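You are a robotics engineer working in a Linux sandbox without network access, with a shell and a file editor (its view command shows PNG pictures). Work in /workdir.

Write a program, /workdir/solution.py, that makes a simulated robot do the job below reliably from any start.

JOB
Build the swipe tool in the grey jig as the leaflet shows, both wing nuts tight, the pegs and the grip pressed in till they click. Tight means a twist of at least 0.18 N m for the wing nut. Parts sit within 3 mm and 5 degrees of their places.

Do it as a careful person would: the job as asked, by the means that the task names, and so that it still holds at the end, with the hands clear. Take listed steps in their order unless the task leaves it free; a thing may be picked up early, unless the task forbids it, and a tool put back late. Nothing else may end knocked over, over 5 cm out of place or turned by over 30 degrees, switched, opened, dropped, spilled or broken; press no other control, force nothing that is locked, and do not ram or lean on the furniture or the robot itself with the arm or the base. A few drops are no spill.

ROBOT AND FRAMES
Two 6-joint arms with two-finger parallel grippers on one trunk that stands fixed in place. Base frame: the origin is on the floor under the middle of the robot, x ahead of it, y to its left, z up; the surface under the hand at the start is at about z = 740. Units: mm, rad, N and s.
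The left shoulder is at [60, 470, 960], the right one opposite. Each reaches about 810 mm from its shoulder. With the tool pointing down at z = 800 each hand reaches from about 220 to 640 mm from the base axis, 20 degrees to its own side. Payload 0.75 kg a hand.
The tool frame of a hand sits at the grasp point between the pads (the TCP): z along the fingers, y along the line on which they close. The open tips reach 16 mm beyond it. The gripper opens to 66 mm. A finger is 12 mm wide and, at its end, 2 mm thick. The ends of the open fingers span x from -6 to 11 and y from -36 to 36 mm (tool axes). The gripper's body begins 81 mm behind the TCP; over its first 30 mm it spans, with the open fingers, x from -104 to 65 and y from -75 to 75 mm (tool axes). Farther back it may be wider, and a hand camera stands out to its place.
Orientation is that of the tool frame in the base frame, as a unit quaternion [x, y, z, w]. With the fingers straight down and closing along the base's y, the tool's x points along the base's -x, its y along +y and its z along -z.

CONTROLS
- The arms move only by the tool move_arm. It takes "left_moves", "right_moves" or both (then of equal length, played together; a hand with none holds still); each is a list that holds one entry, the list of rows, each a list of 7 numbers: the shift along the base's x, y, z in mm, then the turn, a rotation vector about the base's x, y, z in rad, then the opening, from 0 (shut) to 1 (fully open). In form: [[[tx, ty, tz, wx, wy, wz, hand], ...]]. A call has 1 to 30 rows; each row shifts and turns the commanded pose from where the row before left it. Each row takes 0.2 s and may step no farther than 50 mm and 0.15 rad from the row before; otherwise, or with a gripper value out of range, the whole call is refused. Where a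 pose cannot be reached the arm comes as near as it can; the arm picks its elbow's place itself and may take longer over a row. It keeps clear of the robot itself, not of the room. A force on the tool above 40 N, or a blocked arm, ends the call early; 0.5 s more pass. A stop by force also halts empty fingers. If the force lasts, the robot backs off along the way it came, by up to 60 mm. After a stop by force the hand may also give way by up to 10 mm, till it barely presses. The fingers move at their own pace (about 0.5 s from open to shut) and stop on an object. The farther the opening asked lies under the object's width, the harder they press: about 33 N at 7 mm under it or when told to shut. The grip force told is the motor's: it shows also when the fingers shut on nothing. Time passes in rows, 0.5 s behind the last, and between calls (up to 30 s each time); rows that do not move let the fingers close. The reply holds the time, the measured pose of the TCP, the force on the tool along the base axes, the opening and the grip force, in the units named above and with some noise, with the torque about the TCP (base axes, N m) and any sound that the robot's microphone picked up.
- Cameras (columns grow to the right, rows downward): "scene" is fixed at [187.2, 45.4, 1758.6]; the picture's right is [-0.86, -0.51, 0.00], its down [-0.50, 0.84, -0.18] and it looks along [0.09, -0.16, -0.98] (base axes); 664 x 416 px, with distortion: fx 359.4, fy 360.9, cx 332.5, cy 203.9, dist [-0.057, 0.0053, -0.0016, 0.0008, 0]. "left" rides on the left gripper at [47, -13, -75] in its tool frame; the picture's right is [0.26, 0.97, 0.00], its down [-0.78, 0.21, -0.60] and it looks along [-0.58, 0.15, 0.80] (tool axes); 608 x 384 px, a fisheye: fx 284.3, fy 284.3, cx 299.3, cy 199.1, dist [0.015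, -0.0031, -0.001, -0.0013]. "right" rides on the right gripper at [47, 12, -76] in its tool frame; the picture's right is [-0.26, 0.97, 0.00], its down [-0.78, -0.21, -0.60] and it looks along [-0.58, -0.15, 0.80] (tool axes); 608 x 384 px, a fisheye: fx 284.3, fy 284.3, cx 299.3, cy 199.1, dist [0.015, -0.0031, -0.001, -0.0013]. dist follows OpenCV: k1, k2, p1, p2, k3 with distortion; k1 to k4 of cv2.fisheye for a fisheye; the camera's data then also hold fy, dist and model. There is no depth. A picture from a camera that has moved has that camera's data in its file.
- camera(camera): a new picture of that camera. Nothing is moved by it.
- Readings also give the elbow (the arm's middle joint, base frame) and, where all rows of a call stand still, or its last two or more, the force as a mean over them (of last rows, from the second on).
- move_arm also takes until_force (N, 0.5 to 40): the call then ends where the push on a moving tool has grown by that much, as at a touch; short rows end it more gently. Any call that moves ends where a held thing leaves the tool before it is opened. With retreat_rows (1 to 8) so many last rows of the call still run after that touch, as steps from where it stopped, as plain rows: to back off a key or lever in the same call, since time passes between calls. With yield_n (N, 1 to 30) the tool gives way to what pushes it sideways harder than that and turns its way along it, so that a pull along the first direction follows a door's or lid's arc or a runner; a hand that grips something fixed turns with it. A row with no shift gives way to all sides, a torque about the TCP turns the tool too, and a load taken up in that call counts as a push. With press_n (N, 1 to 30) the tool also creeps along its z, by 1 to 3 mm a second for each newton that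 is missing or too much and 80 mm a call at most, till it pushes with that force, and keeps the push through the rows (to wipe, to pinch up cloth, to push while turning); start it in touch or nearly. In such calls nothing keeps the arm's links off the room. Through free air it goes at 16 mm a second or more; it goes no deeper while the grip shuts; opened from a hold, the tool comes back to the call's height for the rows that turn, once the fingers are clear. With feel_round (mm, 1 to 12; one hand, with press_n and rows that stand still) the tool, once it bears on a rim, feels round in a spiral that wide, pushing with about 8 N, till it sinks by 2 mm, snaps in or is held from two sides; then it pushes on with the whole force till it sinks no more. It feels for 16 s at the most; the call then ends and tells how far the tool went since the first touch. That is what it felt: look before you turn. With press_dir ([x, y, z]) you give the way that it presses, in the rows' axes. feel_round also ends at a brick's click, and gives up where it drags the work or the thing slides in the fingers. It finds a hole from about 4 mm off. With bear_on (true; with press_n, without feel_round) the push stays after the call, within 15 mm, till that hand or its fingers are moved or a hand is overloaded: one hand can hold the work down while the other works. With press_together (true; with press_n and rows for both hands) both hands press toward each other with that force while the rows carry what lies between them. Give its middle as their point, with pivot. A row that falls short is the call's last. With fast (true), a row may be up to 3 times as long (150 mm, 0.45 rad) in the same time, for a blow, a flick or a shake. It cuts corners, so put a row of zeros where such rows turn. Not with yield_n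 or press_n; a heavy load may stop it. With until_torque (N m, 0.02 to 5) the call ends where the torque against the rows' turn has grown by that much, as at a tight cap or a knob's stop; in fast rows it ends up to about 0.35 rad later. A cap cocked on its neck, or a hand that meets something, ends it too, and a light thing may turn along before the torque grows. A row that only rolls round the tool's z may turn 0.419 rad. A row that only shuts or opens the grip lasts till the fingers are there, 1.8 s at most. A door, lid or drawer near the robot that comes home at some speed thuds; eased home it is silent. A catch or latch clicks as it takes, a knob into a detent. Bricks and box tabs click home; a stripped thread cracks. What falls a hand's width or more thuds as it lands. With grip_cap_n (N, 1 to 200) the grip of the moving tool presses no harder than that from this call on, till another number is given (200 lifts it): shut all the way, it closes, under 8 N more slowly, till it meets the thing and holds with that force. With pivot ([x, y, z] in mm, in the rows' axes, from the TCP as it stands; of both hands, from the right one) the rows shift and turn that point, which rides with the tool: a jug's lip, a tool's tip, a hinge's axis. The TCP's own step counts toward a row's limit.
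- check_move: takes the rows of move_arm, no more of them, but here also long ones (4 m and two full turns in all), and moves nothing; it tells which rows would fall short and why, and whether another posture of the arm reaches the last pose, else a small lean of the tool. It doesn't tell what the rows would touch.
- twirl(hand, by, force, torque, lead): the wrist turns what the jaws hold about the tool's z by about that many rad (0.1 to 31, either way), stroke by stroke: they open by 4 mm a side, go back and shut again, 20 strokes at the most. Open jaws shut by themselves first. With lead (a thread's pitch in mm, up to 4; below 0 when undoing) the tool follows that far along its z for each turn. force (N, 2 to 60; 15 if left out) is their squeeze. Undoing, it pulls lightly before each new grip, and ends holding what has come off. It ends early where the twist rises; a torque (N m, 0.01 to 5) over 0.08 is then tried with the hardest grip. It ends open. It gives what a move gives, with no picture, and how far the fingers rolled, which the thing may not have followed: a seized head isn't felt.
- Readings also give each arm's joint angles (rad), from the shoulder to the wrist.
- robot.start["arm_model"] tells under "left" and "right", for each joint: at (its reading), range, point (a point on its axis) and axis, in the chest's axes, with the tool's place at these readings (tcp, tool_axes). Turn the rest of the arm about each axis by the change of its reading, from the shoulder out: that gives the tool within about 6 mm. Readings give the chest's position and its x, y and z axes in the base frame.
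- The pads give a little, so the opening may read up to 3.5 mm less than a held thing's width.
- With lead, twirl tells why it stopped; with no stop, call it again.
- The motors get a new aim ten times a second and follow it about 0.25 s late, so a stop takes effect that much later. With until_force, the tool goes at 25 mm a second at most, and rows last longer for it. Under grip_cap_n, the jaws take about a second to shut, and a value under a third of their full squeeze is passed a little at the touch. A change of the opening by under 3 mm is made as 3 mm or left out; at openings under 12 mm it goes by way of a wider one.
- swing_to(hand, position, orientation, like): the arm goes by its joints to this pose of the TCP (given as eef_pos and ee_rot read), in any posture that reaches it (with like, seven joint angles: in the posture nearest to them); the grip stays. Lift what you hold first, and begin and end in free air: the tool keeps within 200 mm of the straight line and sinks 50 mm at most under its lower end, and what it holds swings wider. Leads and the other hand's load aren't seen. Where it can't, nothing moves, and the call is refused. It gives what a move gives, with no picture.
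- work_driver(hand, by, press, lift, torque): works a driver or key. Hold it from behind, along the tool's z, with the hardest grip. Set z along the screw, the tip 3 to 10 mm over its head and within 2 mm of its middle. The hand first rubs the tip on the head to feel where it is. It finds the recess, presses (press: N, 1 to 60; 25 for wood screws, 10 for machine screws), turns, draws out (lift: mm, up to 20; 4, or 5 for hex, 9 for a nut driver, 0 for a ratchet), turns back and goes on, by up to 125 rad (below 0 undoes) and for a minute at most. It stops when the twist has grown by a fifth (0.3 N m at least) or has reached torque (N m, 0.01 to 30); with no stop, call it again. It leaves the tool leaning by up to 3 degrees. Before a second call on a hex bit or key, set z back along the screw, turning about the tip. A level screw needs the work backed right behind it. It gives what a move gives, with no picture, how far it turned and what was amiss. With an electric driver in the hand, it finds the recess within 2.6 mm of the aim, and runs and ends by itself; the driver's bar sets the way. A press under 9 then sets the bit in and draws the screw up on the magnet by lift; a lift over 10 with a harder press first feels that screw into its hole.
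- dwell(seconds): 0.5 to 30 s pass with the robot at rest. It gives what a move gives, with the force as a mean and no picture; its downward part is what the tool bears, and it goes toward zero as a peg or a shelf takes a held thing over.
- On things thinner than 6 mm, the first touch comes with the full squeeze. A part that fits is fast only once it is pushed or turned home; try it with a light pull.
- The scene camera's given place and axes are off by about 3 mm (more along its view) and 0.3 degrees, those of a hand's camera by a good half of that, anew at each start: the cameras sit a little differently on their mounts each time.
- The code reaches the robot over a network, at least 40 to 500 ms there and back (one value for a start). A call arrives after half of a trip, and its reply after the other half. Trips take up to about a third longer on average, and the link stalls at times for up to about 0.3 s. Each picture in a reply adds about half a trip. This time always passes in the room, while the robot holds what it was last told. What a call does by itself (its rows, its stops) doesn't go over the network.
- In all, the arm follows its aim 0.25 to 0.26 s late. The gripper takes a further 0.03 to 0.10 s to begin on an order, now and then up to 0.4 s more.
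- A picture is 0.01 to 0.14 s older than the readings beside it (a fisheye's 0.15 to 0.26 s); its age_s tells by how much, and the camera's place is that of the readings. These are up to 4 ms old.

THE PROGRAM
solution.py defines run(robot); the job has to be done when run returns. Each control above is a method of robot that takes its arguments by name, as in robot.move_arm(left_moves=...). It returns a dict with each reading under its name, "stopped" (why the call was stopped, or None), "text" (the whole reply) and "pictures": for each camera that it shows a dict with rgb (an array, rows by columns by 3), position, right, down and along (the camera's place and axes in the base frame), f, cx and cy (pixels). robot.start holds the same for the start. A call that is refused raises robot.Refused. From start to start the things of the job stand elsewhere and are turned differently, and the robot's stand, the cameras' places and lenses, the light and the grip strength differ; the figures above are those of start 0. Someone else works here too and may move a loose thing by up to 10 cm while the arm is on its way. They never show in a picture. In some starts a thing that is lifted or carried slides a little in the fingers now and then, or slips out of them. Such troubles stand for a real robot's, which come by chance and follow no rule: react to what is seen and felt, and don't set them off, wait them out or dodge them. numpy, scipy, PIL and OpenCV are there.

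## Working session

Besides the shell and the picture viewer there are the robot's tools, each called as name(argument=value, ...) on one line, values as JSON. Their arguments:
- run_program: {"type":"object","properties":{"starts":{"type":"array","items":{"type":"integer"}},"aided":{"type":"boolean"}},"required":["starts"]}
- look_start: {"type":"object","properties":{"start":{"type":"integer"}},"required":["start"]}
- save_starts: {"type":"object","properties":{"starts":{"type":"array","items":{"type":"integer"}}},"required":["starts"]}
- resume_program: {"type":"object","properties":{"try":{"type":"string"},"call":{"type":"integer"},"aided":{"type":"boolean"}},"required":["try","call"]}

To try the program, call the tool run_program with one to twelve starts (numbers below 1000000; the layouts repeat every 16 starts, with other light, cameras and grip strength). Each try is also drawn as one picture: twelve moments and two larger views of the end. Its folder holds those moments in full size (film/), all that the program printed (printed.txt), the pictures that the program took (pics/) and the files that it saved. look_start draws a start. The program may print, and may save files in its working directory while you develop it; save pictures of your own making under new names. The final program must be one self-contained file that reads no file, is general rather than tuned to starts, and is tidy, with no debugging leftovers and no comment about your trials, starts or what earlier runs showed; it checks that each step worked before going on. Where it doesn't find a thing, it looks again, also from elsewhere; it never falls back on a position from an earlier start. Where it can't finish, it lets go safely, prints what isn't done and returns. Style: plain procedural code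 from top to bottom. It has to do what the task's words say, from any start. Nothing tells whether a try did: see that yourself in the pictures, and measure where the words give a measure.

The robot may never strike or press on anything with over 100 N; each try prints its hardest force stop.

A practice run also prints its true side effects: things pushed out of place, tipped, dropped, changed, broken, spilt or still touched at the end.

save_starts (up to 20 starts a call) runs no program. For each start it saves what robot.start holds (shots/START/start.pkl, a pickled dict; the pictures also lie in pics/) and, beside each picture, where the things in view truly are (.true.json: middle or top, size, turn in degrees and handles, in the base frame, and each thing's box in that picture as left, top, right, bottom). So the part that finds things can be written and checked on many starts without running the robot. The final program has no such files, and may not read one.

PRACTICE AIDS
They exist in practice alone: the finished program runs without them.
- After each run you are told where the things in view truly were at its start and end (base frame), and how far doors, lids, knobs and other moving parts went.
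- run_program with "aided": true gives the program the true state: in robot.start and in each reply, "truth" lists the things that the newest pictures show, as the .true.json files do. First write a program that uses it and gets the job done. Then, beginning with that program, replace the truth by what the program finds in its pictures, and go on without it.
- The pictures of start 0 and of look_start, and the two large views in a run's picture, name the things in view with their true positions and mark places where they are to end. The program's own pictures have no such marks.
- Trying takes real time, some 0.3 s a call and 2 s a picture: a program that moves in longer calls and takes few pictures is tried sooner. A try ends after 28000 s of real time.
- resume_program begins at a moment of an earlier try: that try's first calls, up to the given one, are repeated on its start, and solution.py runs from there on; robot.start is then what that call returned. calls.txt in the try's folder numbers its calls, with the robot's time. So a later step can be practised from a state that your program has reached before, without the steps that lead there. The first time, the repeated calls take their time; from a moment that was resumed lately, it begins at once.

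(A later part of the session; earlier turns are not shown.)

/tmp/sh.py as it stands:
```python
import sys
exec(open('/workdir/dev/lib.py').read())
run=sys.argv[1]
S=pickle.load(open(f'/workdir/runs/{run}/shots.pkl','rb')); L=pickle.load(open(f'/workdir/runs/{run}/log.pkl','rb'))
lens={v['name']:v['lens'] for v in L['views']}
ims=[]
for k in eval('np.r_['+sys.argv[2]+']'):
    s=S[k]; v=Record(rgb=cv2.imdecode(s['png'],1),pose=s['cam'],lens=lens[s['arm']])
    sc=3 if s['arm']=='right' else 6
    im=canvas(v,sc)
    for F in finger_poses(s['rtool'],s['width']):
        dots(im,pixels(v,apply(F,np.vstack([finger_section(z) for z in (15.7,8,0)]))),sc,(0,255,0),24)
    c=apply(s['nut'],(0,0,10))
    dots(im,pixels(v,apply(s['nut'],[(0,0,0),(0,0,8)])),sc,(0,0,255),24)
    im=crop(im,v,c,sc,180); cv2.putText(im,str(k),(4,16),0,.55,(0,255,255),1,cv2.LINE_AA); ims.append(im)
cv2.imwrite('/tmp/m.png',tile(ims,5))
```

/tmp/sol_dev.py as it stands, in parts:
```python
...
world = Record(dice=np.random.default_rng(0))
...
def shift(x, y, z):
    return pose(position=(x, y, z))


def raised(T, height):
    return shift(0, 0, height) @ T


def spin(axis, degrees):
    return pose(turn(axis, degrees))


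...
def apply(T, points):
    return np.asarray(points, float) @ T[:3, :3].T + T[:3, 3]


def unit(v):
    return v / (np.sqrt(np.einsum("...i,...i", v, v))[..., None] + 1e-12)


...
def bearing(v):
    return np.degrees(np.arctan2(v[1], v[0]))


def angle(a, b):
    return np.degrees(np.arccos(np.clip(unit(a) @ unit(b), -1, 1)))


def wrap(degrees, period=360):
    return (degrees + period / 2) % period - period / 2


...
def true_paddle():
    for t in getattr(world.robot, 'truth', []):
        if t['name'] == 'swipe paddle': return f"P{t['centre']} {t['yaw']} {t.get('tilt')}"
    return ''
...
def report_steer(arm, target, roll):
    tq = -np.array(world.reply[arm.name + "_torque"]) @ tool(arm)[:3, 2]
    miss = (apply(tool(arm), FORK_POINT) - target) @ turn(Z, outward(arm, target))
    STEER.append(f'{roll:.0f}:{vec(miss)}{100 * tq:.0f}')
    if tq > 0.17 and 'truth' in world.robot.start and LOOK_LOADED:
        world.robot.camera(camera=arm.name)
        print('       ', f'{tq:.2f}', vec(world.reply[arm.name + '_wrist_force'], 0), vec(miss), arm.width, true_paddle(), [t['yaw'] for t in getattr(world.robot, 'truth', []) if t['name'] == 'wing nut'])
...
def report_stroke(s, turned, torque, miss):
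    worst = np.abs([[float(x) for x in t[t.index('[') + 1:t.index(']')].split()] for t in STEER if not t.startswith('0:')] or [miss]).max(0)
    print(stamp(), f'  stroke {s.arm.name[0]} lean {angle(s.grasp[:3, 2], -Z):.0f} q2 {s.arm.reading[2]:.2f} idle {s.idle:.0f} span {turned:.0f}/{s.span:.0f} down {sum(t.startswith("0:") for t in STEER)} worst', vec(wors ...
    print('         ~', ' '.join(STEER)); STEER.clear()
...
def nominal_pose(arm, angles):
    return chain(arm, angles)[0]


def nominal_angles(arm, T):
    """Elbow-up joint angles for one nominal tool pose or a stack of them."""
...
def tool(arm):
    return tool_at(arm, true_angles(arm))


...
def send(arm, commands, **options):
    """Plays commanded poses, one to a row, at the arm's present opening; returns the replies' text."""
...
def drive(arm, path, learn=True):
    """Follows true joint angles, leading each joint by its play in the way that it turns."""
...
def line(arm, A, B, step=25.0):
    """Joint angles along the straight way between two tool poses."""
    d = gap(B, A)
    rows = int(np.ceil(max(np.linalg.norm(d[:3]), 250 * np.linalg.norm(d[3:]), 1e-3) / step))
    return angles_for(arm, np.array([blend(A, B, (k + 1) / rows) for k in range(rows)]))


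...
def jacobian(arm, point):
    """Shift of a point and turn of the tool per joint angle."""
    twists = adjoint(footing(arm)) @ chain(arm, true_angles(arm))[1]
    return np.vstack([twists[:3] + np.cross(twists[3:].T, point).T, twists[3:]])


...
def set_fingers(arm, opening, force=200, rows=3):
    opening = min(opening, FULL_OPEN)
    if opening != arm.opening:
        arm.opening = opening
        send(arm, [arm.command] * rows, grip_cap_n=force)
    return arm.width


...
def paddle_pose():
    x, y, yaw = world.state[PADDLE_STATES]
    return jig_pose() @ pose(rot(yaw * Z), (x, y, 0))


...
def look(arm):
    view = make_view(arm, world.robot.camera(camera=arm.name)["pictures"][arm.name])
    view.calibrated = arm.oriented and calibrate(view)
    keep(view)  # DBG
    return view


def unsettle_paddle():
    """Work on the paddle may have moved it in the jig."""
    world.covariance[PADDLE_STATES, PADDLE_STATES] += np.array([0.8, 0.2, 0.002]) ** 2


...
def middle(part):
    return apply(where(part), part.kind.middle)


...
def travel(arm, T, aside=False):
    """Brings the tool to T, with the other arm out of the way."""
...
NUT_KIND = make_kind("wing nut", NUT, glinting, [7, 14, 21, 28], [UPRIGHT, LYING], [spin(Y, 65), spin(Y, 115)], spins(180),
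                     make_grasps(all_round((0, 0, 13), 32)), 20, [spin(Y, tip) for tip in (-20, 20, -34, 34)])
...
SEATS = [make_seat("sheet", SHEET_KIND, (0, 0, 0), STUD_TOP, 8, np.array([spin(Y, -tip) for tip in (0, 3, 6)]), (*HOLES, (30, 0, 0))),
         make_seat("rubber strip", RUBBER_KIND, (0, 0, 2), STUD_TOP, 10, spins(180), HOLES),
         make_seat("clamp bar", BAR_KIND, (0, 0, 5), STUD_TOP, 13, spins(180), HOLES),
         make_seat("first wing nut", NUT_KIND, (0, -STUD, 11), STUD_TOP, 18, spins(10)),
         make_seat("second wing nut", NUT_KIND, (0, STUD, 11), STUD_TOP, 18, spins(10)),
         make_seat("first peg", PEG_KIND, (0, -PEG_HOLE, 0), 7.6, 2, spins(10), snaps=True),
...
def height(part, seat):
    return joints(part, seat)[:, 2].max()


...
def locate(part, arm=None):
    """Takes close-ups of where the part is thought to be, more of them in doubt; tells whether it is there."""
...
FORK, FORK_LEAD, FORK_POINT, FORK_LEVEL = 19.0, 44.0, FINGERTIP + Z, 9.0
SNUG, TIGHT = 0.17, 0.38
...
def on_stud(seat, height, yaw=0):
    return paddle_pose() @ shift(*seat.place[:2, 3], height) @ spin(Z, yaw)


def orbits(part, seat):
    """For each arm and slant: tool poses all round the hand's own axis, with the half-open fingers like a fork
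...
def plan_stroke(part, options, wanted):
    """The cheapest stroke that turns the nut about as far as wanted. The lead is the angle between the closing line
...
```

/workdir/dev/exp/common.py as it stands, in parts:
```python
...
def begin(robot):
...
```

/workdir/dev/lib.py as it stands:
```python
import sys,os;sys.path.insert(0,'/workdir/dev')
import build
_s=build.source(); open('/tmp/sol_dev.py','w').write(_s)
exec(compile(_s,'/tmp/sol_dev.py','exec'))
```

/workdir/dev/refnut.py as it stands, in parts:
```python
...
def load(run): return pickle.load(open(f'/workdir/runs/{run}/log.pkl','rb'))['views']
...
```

View /tmp/m.png

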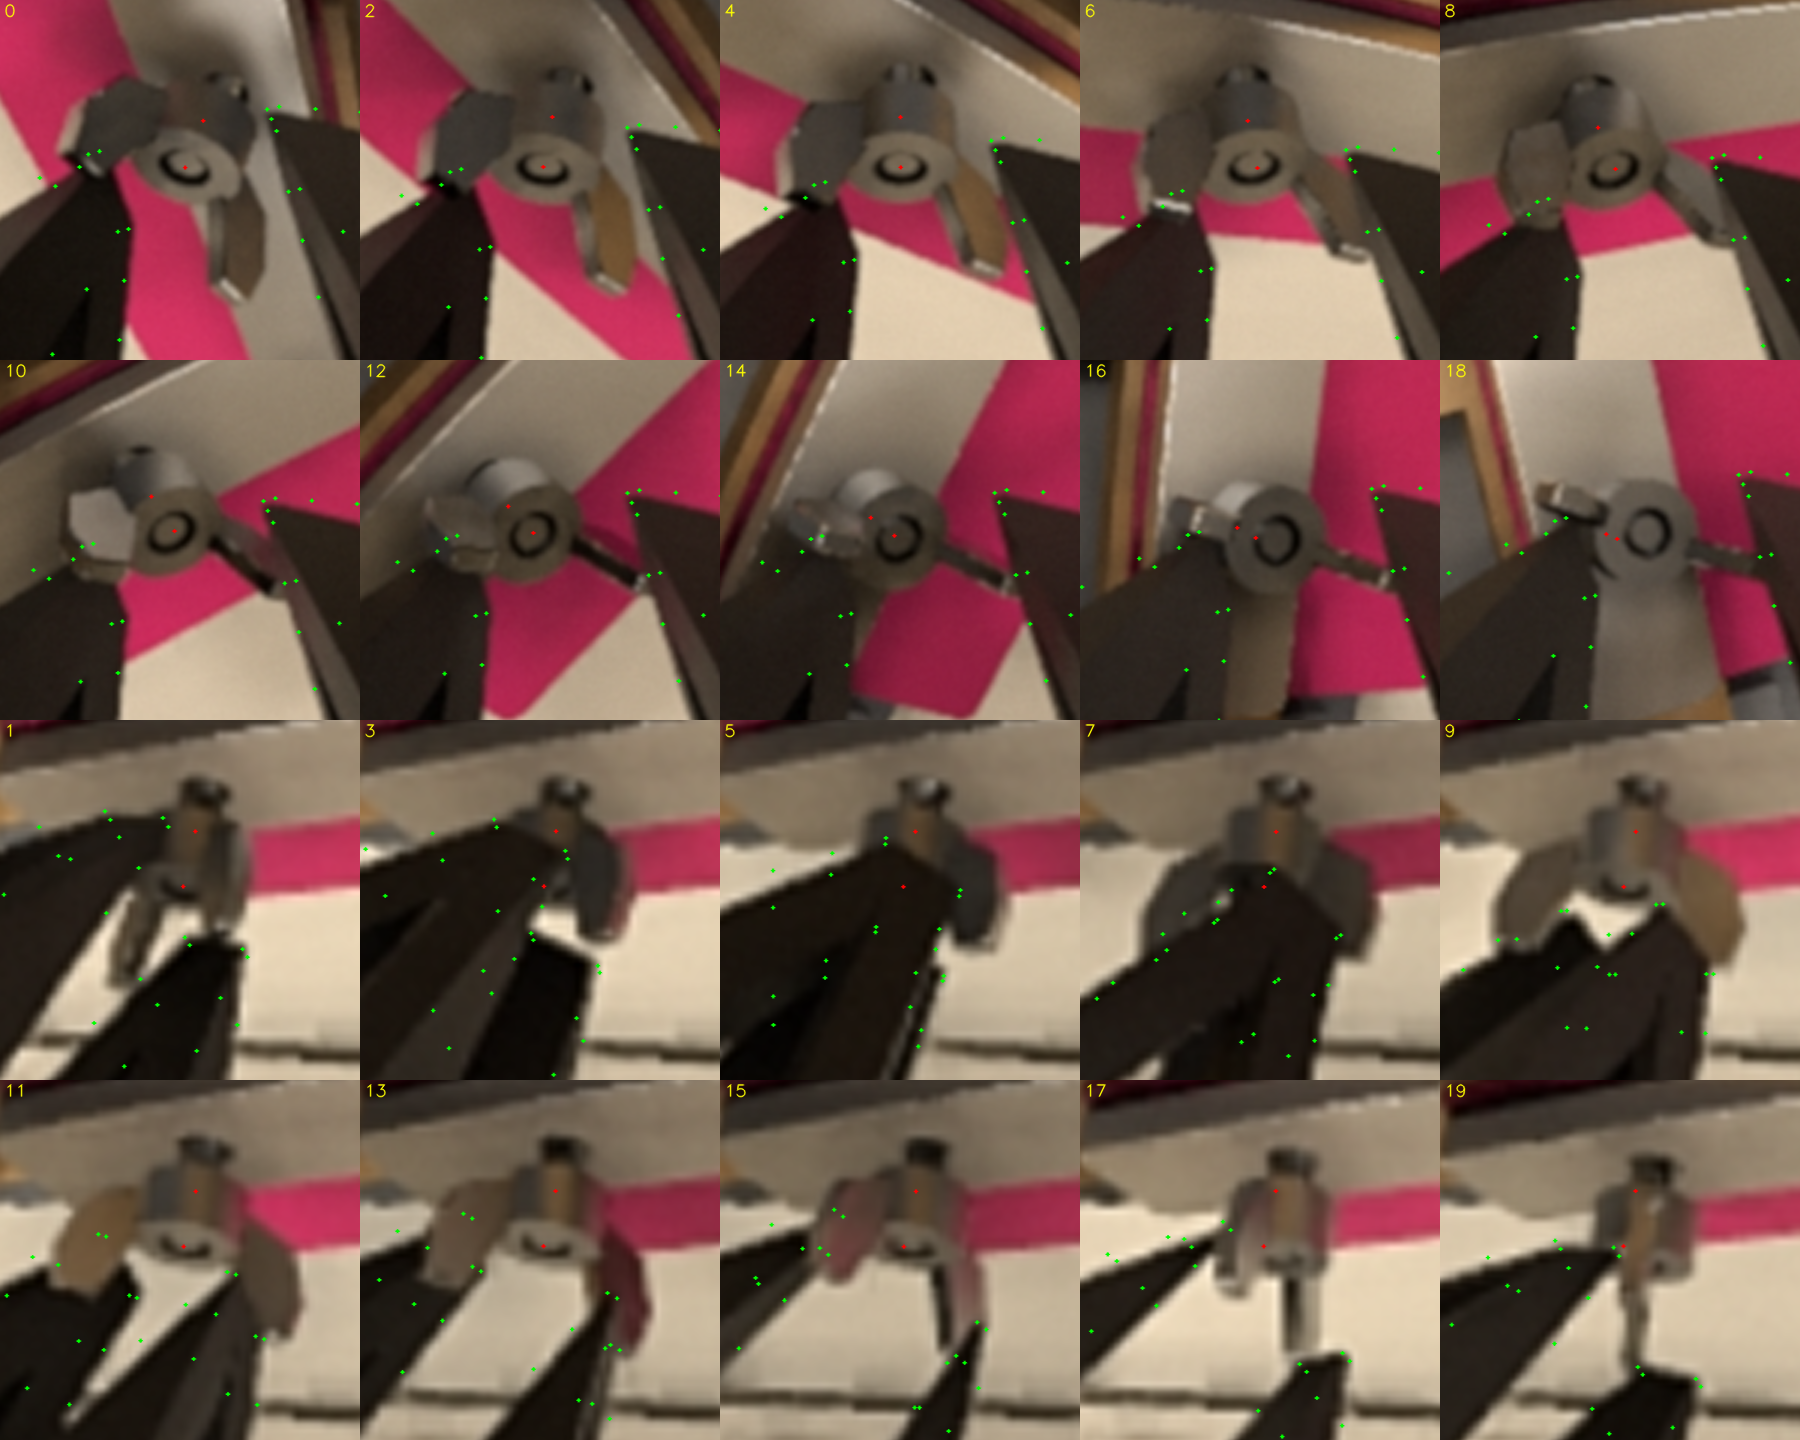

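```bash
cd /workdir/runs/038_start91; python3 /tmp/sh.py 038_start91 "30:40:2,31:40:2"
```

```text
(no output)
```

View /tmp/m.png

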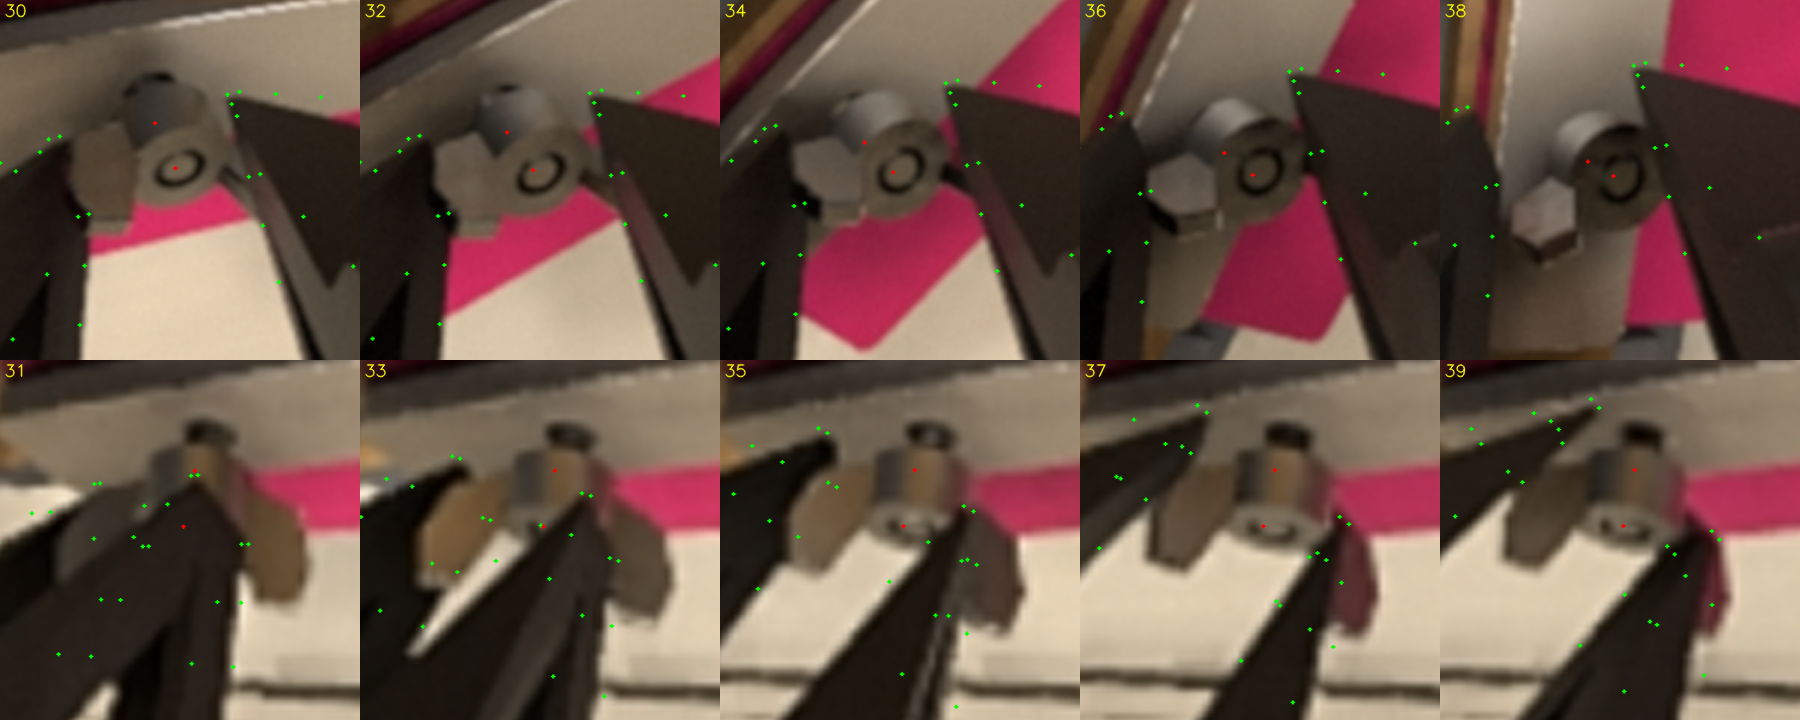

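```bash
cd /workdir/dev; cat > exp/e26.py <<'E'
PAR = dict(fork=22, dx=2.5, dx90=1.5, level=9, gain=0.4, centre=1)
def steer2(arm, target, roll, joints):
    T, aim = tool(arm), nominal_angles(arm, arm.command)
    here, n = apply(T, FORK_POINT), len(joints)
    wanted = (PAR['gain'] if roll else 0.6) * (target[0] - here) + target[1] - target[0] + here - apply(T @ spin(Z, roll), FORK_POINT)
    aim[joints] += np.linalg.solve(jacobian(arm, here)[:n, joints], wanted[:n])
    aim[5] += np.radians(roll)
    send(arm, [nominal_pose(arm, aim)] * 3)
    report_steer(arm, target[1], roll)
    return apply(tool(arm), FORK_POINT) - target[1]
def turn_nut(part, seat, stroke, snug):
    arm, T0 = stroke.arm, on_stud(seat, height(part, seat)) @ stroke.grasp
    lean = T0[:3, 2] * (1, 1, 0)
    def target(turned):
        side = ((T0 @ spin(Z, turned))[:3, 0] @ unit(lean)) ** 2
        return apply(T0, FORK_POINT) + lean / 0.47 * (PAR['dx'] + PAR['dx90'] * side) + (PAR['level'] - 9) * Z
    T = shift(*(target(0) - apply(T0, FORK_POINT))) @ T0
    turned, torque, peak = 0, 0, 0
    set_fingers(arm, PAR['fork'])
    travel(arm, raised(T, 28))
    drive(arm, line(arm, tool(arm), raised(T, 16), 5), learn=False)
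    for step in range(7):
        miss = steer2(arm, (target(0), target(0)), 0, [1, 3, 4])
        if miss[2] < 1.2 or step > 1 and miss[2] > 6:
            break
    if PAR['centre']:
        aim = nominal_angles(arm, arm.command); aim[1] -= arm.play[1] * PAR['centre']
        send(arm, [nominal_pose(arm, aim)])
    while turned < stroke.span and torque < TIGHT and np.linalg.norm(miss) < 8 and (peak < 0.22 or torque > peak - 0.13):
        step = min(12 if snug or peak > SNUG else 20, stroke.span - turned)
        miss, turned = steer2(arm, (target(turned), target(turned + step)), step, [3, 4]), turned + step
        torque = -np.array(world.reply[arm.name + "_torque"]) @ tool(arm)[:3, 2]
        peak = max(peak, torque)
    print('phi0', round(wrap(bearing(T0[:, 1]) - bearing(lean), 180)), PAR)
    report_stroke(stroke, turned, torque, miss)
    set_fingers(arm, PAR['fork'] + 8)
    send(arm, [arm.command @ spin(Z, -15)])
    drive(arm, line(arm, tool(arm), tool(arm) @ shift(0, 0, -30), 10), learn=False)
    part.seen_by = arm
    return peak, max(turned - stroke.idle, 0)
def true_yaw(part):
    return min([t for t in world.robot.truth if t['name'] == 'wing nut'], key=lambda t: np.linalg.norm(np.subtract(t['centre'], middle(part))))['yaw']
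@guarded
def run(robot):
    left, right = begin(robot)
    seat = [s for s in SEATS if not any(p.seat is s for p in world.parts)][0]
    part = min([p for p in world.parts if p.kind is NUT_KIND], key=lambda p: np.linalg.norm(middle(p) - apply(paddle_pose(), seat.place[:3, 3])))
    part.dangle, part.slid = 0, False
    locate(part)
    options = [o for o in orbits(part, seat) if abs(angle(o.grasps[0][:3, 2], -Z) - LEAN) < 1]
    for k in range(STROKES):
        PAR.update(VARIANTS[k % len(VARIANTS)])
        yaw, level = true_yaw(part), height(part, seat)
        torque, turned = turn_nut(part, seat, plan_stroke(part, options, 270), False)
        unsettle_paddle(); set_fingers(part.seen_by, 50); look(part.seen_by)
        true = turned + wrap(yaw - true_yaw(part) - turned + 90) - 90
        print(f'   EXPECT {turned:.0f} TRUE {true:.0f}', true_paddle())
        part.pose = on_stud(seat, level - true / 360, true_yaw(part) + 90)
        if torque > TIGHT: break
LEAN, STROKES, VARIANTS = 28, 8, [{}]
E
python3 build.py e26 036_start91 c416
```

```text
resume 036_start91 call 416
2191 lines
```

resume_program(try="036_start91", call=416, aided=true)

```text
start 91: the program ran to its end; ended at 1260 s after 194 calls; force stops 0; side effects: none; picture: runs/039_start91/film.png
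truly, at the start (base frame, mm): swipe sheet middle [450.0, 316.0, 761.0], turned 14.0 degrees; rubber strip middle [465.0, 258.0, 761.0], turned 14.0 degrees; clamp bar middle [477.0, 207.0, 763.0], turned 14.0 degrees; wing nut middle [633.0, -50.0, 747.0], turned 141.0 degrees; wing nut middle [335.0, -67.0, 747.0], turned 7.0 degrees; guide peg middle [577.0, -292.0, 747.0], turned 63.0 degrees; guide peg middle [406.0, -315.0, 747.0], turned 101.0 degrees; teal grip middle [445.0, -299.0, 753.0], turned -2.0 degrees; strip rest middle [462.0, 268.0, 750.0], turned -76.0 degrees; swipe paddle middle [477.0, 25.0, 768.0], turned -90.0 degrees; parts block middle [490.0, -190.0, 750.0], turned -90.0 degrees
truly, at the end (base frame, mm): swipe sheet middle [560.0, 26.0, 762.0], turned -90.0 degrees; rubber strip middle [544.0, 26.0, 764.0], turned -90.0 degrees; clamp bar middle [544.0, 26.0, 769.0], turned -90.0 degrees; wing nut middle [545.0, -10.0, 784.0], turned 64.0 degrees; wing nut middle [335.0, -67.0, 747.0], turned 7.0 degrees; guide peg middle [577.0, -292.0, 747.0], turned 63.0 degrees; teal grip middle [445.0, -299.0, 753.0], turned -2.0 degrees; swipe paddle middle [477.0, 26.0, 768.0], turned -90.0 degrees; parts block middle [490.0, -190.0, 750.0], turned -90.0 degrees; leaflet middle [815.0, 14.0, 873.0], turned -104.0 degrees; strip rest middle [462.0, 268.0, 750.0], turned -76.0 degrees
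```

```bash
cd /workdir/runs; cat $(ls -d 0*_start91 | tail -1)/debug.txt | cut -c1-420
```

```text
#423 v2 locate wing nut r [-1 -36 27] n 3 belief 2.23 (0.27 4.9 0.80) moved [0 -0 -1] tilt 1 true[-0 0 0] tilt 0
phi0 -22 {'fork': 22, 'dx': 2.5, 'dx90': 1.5, 'level': 9, 'gain': 0.4, 'centre': 1}
#440 v2   stroke r lean 28 q2 0.69 idle 38 span 180/225 down 4 worst [2.3 7.7 5.1] tq 0 -5 -3 0 12 8 9 2 18
         ~ 0:[-1.6 0.1 4.8]7 0:[-0.2 0.1 1.9]4 0:[-0.1 0.2 1.8]3 0:[0.1 -0.0 0.2]4 20:[0.3 -0.1 -0.2]0 20:[0.1 0.5 0.1]-5 20:[0.7 0.4 1.9]-3 20:[1.3 0.4 3.6]0 20:[2.3 -1.0 5.1]12 20:[0.9 -2.9 4.5]8 20:[0.4 -5.0 4.4]9 20:[-1.0 -6.6 3.7]2 20:[-1.4 -7.7 3.7]18
   EXPECT 142 TRUE 102 P[477.0, 26.0, 768.0] -90.0 0
phi0 58 {'fork': 22, 'dx': 2.5, 'dx90': 1.5, 'level': 9, 'gain': 0.4, 'centre': 1}
#468 v3   stroke r lean 28 q2 0.73 idle 40 span 300/300 down 3 worst [2.0 7.2 7.0] tq 2 3 14 -4 4 -1 2 9 -5 -4 -5 11 5 5 19
         ~ 0:[-2.5 -0.3 3.3]11 0:[-1.0 -0.5 2.2]2 0:[-1.9 -0.2 -1.6]2 20:[-0.5 0.8 -1.2]2 20:[0.3 -0.5 -0.6]3 20:[0.4 -1.5 -1.3]14 20:[0.1 -0.8 -1.7]-4 20:[0.2 -0.4 -2.1]4 20:[0.4 0.4 -0.0]-1 20:[1.4 0.3 2.4]2 20:[2.0 0.2 3.3]9 20:[-0.6 -0.7 1.8]-5 20:[0.3 -1.4 2.2]-4 20:[0.3 -1.7 2.1]-5 20:[-0.5 -3.4 2.4]11 20:[-1.2 -4.6 3.7]5 20:[-0.7 -6.4 4.7]5 20:[-0.2 -7.2 7.0]19
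   EXPECT 260 TRUE 244 P[478.0, 25.0, 768.0] -90.0 0
phi0 -6 {'fork': 22, 'dx': 2.5, 'dx90': 1.5, 'level': 9, 'gain': 0.4, 'centre': 1}
#498 v4   stroke r lean 28 q2 0.68 idle 40 span 240/240 down 6 worst [1.2 1.3 3.2] tq -8 -5 -1 2 13 2 -6 2 0 19 3 9 11 10
         ~ 0:[0.6 -0.1 5.7]-8 0:[1.9 -0.3 4.9]-5 0:[2.4 -0.2 4.4]-5 0:[2.4 -0.1 4.2]1 0:[1.4 -0.1 3.4]-7 0:[-0.8 0.1 -2.8]5 20:[-0.6 0.3 -2.7]-8 20:[-1.0 -0.1 -2.2]-5 20:[-0.4 0.3 -1.9]-1 20:[0.3 0.1 -2.0]2 20:[0.1 -0.1 -2.2]13 20:[-0.3 -0.4 -2.7]2 20:[-0.6 -0.5 -3.2]-6 20:[-1.2 -0.1 -2.7]2 20:[-1.0 -0.1 -1.8]0 20:[-0.1 -0.6 -1.2]19 12:[-0.7 -0.1 -0.9]3 12:[-0.2 -0.2 0.5]9 12:[-0.1 1.0 0.8]11 4:[-0.3 1.3 0.9]10
   EXPECT 200 TRUE 199 P[478.0, 26.0, 768.0] -90.0 0
phi0 -22 {'fork': 22, 'dx': 2.5, 'dx90': 1.5, 'level': 9, 'gain': 0.4, 'centre': 1}
#518 v5   stroke r lean 28 q2 0.68 idle 42 span 160/225 down 2 worst [0.8 7.6 4.4] tq -9 -6 1 5 -3 -7 -1 13
         ~ 0:[0.2 -0.5 7.7]-4 0:[-2.3 0.1 -1.1]9 20:[-0.7 -1.2 0.7]-9 20:[-0.3 -1.1 0.9]-6 20:[-0.8 -0.1 1.4]1 20:[0.1 0.4 2.9]5 20:[0.4 -0.0 3.1]-3 20:[0.1 -1.6 3.6]-7 20:[-0.0 -3.7 3.8]-1 20:[-0.2 -7.6 4.4]13
   EXPECT 118 TRUE 78 P[477.0, 26.0, 768.0] -90.0 0
phi0 77 {'fork': 22, 'dx': 2.5, 'dx90': 1.5, 'level': 9, 'gain': 0.4, 'centre': 1}
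#540 v6   stroke r lean 28 q2 0.73 idle 39 span 200/309 down 2 worst [3.3 4.9 7.4] tq -3 -8 15 11 13 -3 2 13 -4 -4
         ~ 0:[0.0 -1.1 5.7]9 0:[-2.2 -1.0 -2.1]7 20:[-0.7 0.2 -1.3]-3 20:[0.0 -0.8 -1.0]-8 20:[0.2 -0.7 -2.3]15 20:[-0.2 -0.2 -2.4]11 20:[-0.4 1.9 -2.5]13 20:[0.7 4.6 -1.5]-3 20:[2.1 4.9 0.9]2 20:[2.8 4.6 3.5]13 20:[3.3 2.7 5.7]-4 20:[3.2 0.6 7.4]-4
   EXPECT 161 TRUE 144 P[477.0, 25.0, 768.0] -90.0 0
phi0 -68 {'fork': 22, 'dx': 2.5, 'dx90': 1.5, 'level': 9, 'gain': 0.4, 'centre': 1}
#562 v7   stroke r lean 28 q2 0.65 idle 39 span 180/180 down 4 worst [0.7 1.8 2.0] tq -6 13 -2 5 13 9 -3 12 -2
         ~ 0:[1.2 -1.1 6.7]8 0:[0.5 -0.5 3.6]7 0:[1.3 -0.5 3.1]7 0:[-1.2 0.3 -2.6]4 20:[0.4 0.3 -1.0]-6 20:[-0.0 -0.0 -1.8]13 20:[-0.7 -0.5 -2.0]-2 20:[-0.3 -0.4 -0.7]5 20:[-0.1 -0.1 -0.2]13 20:[0.3 -0.8 0.9]9 20:[0.5 -1.8 1.1]-3 20:[-0.0 -1.7 1.4]12 20:[0.6 0.1 2.0]-2
   EXPECT 141 TRUE 141 P[478.0, 26.0, 768.0] -90.0 0
phi0 -28 {'fork': 22, 'dx': 2.5, 'dx90': 1.5, 'level': 9, 'gain': 0.4, 'centre': 1}
#585 v8   stroke r lean 28 q2 0.68 idle 40 span 220/220 down 2 worst [1.6 6.3 3.7] tq 6 -5 -1 -4 -3 10 16 11 13 16 5
         ~ 0:[-0.2 -1.0 7.1]4 0:[-2.5 0.1 -2.0]10 20:[-1.3 0.5 -1.5]6 20:[-0.9 0.3 -0.7]-5 20:[-0.1 0.4 0.0]-1 20:[-0.5 0.1 1.5]-4 20:[1.4 -0.1 2.4]-3 20:[1.0 -1.2 2.7]10 20:[1.6 -2.4 2.7]16 20:[1.2 -4.2 2.5]11 20:[-0.4 -5.4 3.1]13 20:[-0.9 -6.3 3.1]16 20:[-0.7 -4.1 3.7]5
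   EXPECT 180 TRUE 143 P[477.0, 26.0, 768.0] -90.0 0
phi0 11 {'fork': 22, 'dx': 2.5, 'dx90': 1.5, 'level': 9, 'gain': 0.4, 'centre': 1}
#605 v9   stroke r lean 28 q2 0.70 idle 42 span 160/255 down 2 worst [2.0 7.2 6.4] tq 0 -7 -6 -4 -1 -0 10 18
         ~ 0:[0.2 0.7 7.6]-8 0:[-1.2 -0.5 -0.0]-3 20:[-0.8 -0.4 0.4]0 20:[-1.0 -0.8 1.1]-7 20:[-0.3 -0.2 1.4]-6 20:[-0.1 0.3 2.0]-4 20:[0.0 0.1 2.8]-1 20:[2.0 -0.1 4.6]-0 20:[1.7 -3.2 5.7]10 20:[2.0 -7.2 6.4]18
   EXPECT 118 TRUE 85 P[477.0, 26.0, 768.0] -90.0 0
```

```bash
cd /workdir/dev; sed -i 's/^LEAN, STROKES, VARIANTS = .*/LEAN, STROKES, VARIANTS = 28, 16, [dict(fork=21, dx=2.2, level=7, centre=0.5)]/; s/print(.phi0., round(wrap(bearing(T0\[:, 1\]) - bearing(lean), 180)), PAR)/print("phi0", round(wrap(bearing(T0[:, 1]) - bearing(lean), 180)), list(PAR.values()))/' exp/e26.py; python3 build.py e26 036_start91 c416
```

```text
resume 036_start91 call 416
2191 lines
```

resume_program(try="036_start91", call=416, aided=true)

```text
start 91: the program ran to its end; ended at 1441 s after 308 calls; force stops 0; side effects: swipe nut is still touched; picture: runs/040_start91/film.png
truly, at the start (base frame, mm): swipe sheet middle [450.0, 316.0, 761.0], turned 14.0 degrees; rubber strip middle [465.0, 258.0, 761.0], turned 14.0 degrees; clamp bar middle [477.0, 207.0, 763.0], turned 14.0 degrees; wing nut middle [633.0, -50.0, 747.0], turned 141.0 degrees; wing nut middle [335.0, -67.0, 747.0], turned 7.0 degrees; guide peg middle [577.0, -292.0, 747.0], turned 63.0 degrees; guide peg middle [406.0, -315.0, 747.0], turned 101.0 degrees; teal grip middle [445.0, -299.0, 753.0], turned -2.0 degrees; strip rest middle [462.0, 268.0, 750.0], turned -76.0 degrees; swipe paddle middle [477.0, 25.0, 768.0], turned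 -90.0 degrees; parts block middle [490.0, -190.0, 750.0], turned -90.0 degrees
truly, at the end (base frame, mm): swipe sheet middle [561.0, 25.0, 762.0], turned -90.0 degrees; rubber strip middle [544.0, 25.0, 764.0], turned -89.0 degrees; clamp bar middle [544.0, 25.0, 769.0], turned -89.0 degrees; wing nut middle [545.0, -11.0, 781.0], turned 115.0 degrees; wing nut middle [335.0, -67.0, 747.0], turned 7.0 degrees; guide peg middle [577.0, -292.0, 747.0], turned 63.0 degrees; teal grip middle [445.0, -299.0, 753.0], turned -2.0 degrees; swipe paddle middle [477.0, 25.0, 768.0], turned -90.0 degrees; parts block middle [490.0, -190.0, 750.0], turned -90.0 degrees; leaflet middle [815.0, 14.0, 873.0], turned -104.0 degrees; strip rest middle [462.0, 268.0, 750.0], turned -76.0 degrees
Traceback (most recent call last):
  File "solution.py", line 2123, in run
    try: f(robot)
         ~^^^^^^^
  File "solution.py", line 2184, in run
    torque, turned = turn_nut(part, seat, plan_stroke(part, options, 270), False)
                     ~~~~~~~~^^^^^^^^^^^^^^^^^^^^^^^^^^^^^^^^^^^^^^^^^^^^^^^^^^^^
  File "solution.py", line 2161, in turn_nut
    miss, turned = steer2(arm, (target(turned), target(turned + step)), step, [3, 4]), turned + step
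                   ~~~~~~^^^^^^^^^^^^^^^^^^^^^^^^^^^^^^^^^^^^^^^^^^^^^^^^^^^^^^^^^^^^
  File "solution.py", line 2138, in steer2
    send(arm, [nominal_pose(arm, aim)] * 3)
    ~~~~^^^^^^^^^^^^^^^^^^^^^^^^^^^^^^^^^^^
  File "solution.py", line 367, in send
    raise Failed(reply["stopped"].split(";")[0])
<run_path>.Failed: stopped in row 5 (right hand): the held thing left the tool
```

```bash
cd /workdir/runs; cat $(ls -d 0*_start91 | tail -1)/debug.txt | grep -v '^         ~' | cut -c1-220
```

```text
#423 v2 locate wing nut r [-1 -36 27] n 3 belief 2.24 (0.27 4.9 0.82) moved [1 0 -1] tilt 1 true[-0 0 0] tilt 0
phi0 -17 [21, 2.2, 1.5, 7, 0.4, 0.5]
#444 v2   stroke r lean 28 q2 0.69 idle 43 span 230/230 down 5 worst [1.3 2.0 2.4] tq 3 -5 -3 2 -9 1 8 -5 4 4 13 10
   EXPECT 187 TRUE 188 P[477.0, 25.0, 768.0] -90.0 0
phi0 -28 [21, 2.2, 1.5, 7, 0.4, 0.5]
#468 v3   stroke r lean 28 q2 0.68 idle 40 span 220/220 down 3 worst [0.5 1.0 2.5] tq 11 17 14 14 -6 -5 -5 4 12 5 0
   EXPECT 180 TRUE 179 P[478.0, 26.0, 768.0] -90.0 0
phi0 -28 [21, 2.2, 1.5, 7, 0.4, 0.5]
#492 v4   stroke r lean 28 q2 0.68 idle 39 span 220/220 down 3 worst [0.6 1.8 3.1] tq 5 10 -7 3 -5 -6 2 12 17 11 12
   EXPECT 181 TRUE 181 P[478.0, 26.0, 768.0] -90.0 0
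phi0 -28 [21, 2.2, 1.5, 7, 0.4, 0.5]
#517 v5   stroke r lean 28 q2 0.66 idle 40 span 220/220 down 4 worst [0.9 1.8 2.1] tq -2 -7 -6 4 1 4 15 14 6 10 16
   EXPECT 180 TRUE 180 P[478.0, 26.0, 768.0] -90.0 0
phi0 -28 [21, 2.2, 1.5, 7, 0.4, 0.5]
#542 v6   stroke r lean 28 q2 0.69 idle 40 span 220/220 down 4 worst [0.8 1.1 1.8] tq 1 -6 7 7 5 15 13 1 3 6 18
   EXPECT 180 TRUE 178 P[478.0, 26.0, 768.0] -90.0 0
phi0 -22 [21, 2.2, 1.5, 7, 0.4, 0.5]
#566 v7   stroke r lean 28 q2 0.69 idle 43 span 225/225 down 2 worst [2.0 1.7 2.7] tq -4 -5 -2 -5 12 10 -2 5 9 14 12 3
   EXPECT 182 TRUE 181 P[478.0, 26.0, 768.0] -90.0 0
phi0 -28 [21, 2.2, 1.5, 7, 0.4, 0.5]
#590 v8   stroke r lean 28 q2 0.68 idle 39 span 220/220 down 3 worst [0.8 0.9 1.7] tq -6 -7 3 -5 -2 3 -5 9 -0 11 20
   EXPECT 181 TRUE 180 P[478.0, 26.0, 768.0] -90.0 0
phi0 -28 [21, 2.2, 1.5, 7, 0.4, 0.5]
#613 v9   stroke r lean 28 q2 0.68 idle 39 span 220/220 down 2 worst [0.9 1.9 2.7] tq 7 -3 -5 -5 1 11 14 1 -3 16 0
   EXPECT 181 TRUE 181 P[478.0, 26.0, 768.0] -90.0 0
phi0 -28 [21, 2.2, 1.5, 7, 0.4, 0.5]
#637 v10   stroke r lean 28 q2 0.68 idle 40 span 220/220 down 3 worst [1.0 1.8 2.2] tq 2 -8 -6 6 -3 13 12 2 8 10 5
   EXPECT 180 TRUE 180 P[478.0, 26.0, 768.0] -90.0 0
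phi0 -28 [21, 2.2, 1.5, 7, 0.4, 0.5]
#660 v11   stroke r lean 28 q2 0.69 idle 40 span 220/220 down 2 worst [1.2 0.9 1.8] tq -8 10 -6 -5 5 16 -2 3 3 7 10
   EXPECT 180 TRUE 182 P[478.0, 26.0, 768.0] -90.0 0
phi0 -28 [21, 2.2, 1.5, 7, 0.4, 0.5]
#685 v12   stroke r lean 28 q2 0.67 idle 42 span 220/220 down 4 worst [1.2 1.7 1.6] tq -9 6 -6 5 16 6 7 6 13 11 4
   EXPECT 178 TRUE 178 P[478.0, 26.0, 768.0] -90.0 0
phi0 -28 [21, 2.2, 1.5, 7, 0.4, 0.5]
#709 v13   stroke r lean 28 q2 0.69 idle 40 span 220/220 down 2 worst [1.0 1.1 2.7] tq -8 -2 14 -8 12 11 -5 13 15 18 32 28
   EXPECT 180 TRUE 174 P[478.0, 26.0, 768.0] -90.0 0
```

```bash
cd /workdir/runs/040_start91; tail -3 debug.txt | cut -c1-420; python3 - <<'E'
import pickle,numpy as np
np.set_printoptions(precision=2,suppress=True,linewidth=200)
L=pickle.load(open('log.pkl','rb'))
for t in L['trace'][-9:]:
    r=t['reply']; print(len(t['rows']),t['tool'][:3,3]+t['tool'][:3,:3]@(3.5,0,16.7),round(np.degrees(t['reading'][5])),r['right_width'],r['right_grip_force'],r['right_wrist_force'],round(-np.array(r['right_torque'])@t['tool'][:3,2],2),r['stopped'])
print(L['trace'][-1]['reply']['text'][:900])
E
```

```text
#709 v13   stroke r lean 28 q2 0.69 idle 40 span 220/220 down 2 worst [1.0 1.1 2.7] tq -8 -2 14 -8 12 11 -5 13 15 18 32 28
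         ~ 0:[-2.1 -0.1 2.7]7 0:[-1.9 -0.2 0.4]9 20:[0.3 -0.1 2.2]-8 20:[-1.0 0.2 1.8]-2 20:[-0.2 0.1 2.2]14 20:[0.6 -0.3 1.7]-8 20:[-0.7 -0.8 1.2]12 20:[0.2 -0.7 1.5]11 20:[0.9 -1.1 1.6]-5 20:[-0.3 -0.8 0.4]13 20:[-0.5 -0.7 1.6]15 20:[-0.2 -1.1 1.2]18 12:[-0.2 -0.8 1.7]32 8:[-0.0 -0.4 2.7]28
   EXPECT 180 TRUE 174 P[478.0, 26.0, 768.0] -90.0 0
30 [545.41 -10.95 805.15] -43 20.7 0.2 [-10.6, -11.2, 2.2] -0.04 None
4 [548.09  -9.7  806.42] -62 20.7 0.2 [-5.2, -4.5, 2.0] -0.09 None
4 [548.72  -9.29 796.17] -62 20.7 0.1 [2.6, 1.4, 3.7] -0.05 None
3 [547.56 -10.67 782.92] -62 20.7 0.0 [-2.1, -2.1, 3.4] 0.08 None
3 [546.68 -11.21 778.69] -62 20.7 0.0 [-10.3, -9.4, 3.7] 0.03 None
1 [547.5  -10.14 779.03] -62 20.7 0.1 [2.3, 2.8, 1.1] 0.11 None
5 [546.7   -9.79 777.86] -42 20.7 0.1 [-4.9, -5.2, 0.3] -0.03 None
5 [547.29  -8.85 779.02] -23 21.6 3.5 [8.4, 6.9, 0.9] 0.15 None
5 [546.08  -3.22 781.92] -3 20.2 0.3 [0.2, 0.6, -1.2] 0.06 stopped in row 5 (right hand): the held thing left the tool; the commanded pose is now the measured one
time_s: 1440.8
left_eef_pos: [324.0, 443.9, 981.8]
left_ee_rot: [-0.045, 0.998, -0.046, -0.02]
left_wrist_force: [-0.1, 0.7, 0.2]
left_torque: [-0.03, 0.0, 0.02]
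left_width: 65.8
left_grip_force: 0.1
left_joint angles: [0.028, -0.25, 0.0, 2.107, 0.098, 1.319, 0.089]
left_elbow: [44.0, 469.9, 1265.0]
right_eef_pos: [538.9, -1.6, 799.6]
right_ee_rot: [-0.399, 0.879, 0.078, 0.247]
right_wrist_force: [0.2, 0.6, -1.2]
right_torque: [0.0, -0.13, 0.02]
right_width: 20.2
right_grip_force: 0.3
right_joint angles: [0.782, 1.011, 0.0, 0.887, -0.035, 0.721, -0.052]
right_elbow: [263.0, -269.0, 1069.3]
right joints allow a turn about the tool's z of: [2.967, -2.967]
chest position: [0.1, 0.1, 959.8]
chest axes: [[1.0, 0.0, 0.0], [0.0, 1.0, 0.0], [0.0, 0.0, 1.0]]
stopped in row 5 (right hand): the held thing left the tool; the commanded pose is now the measured one
```

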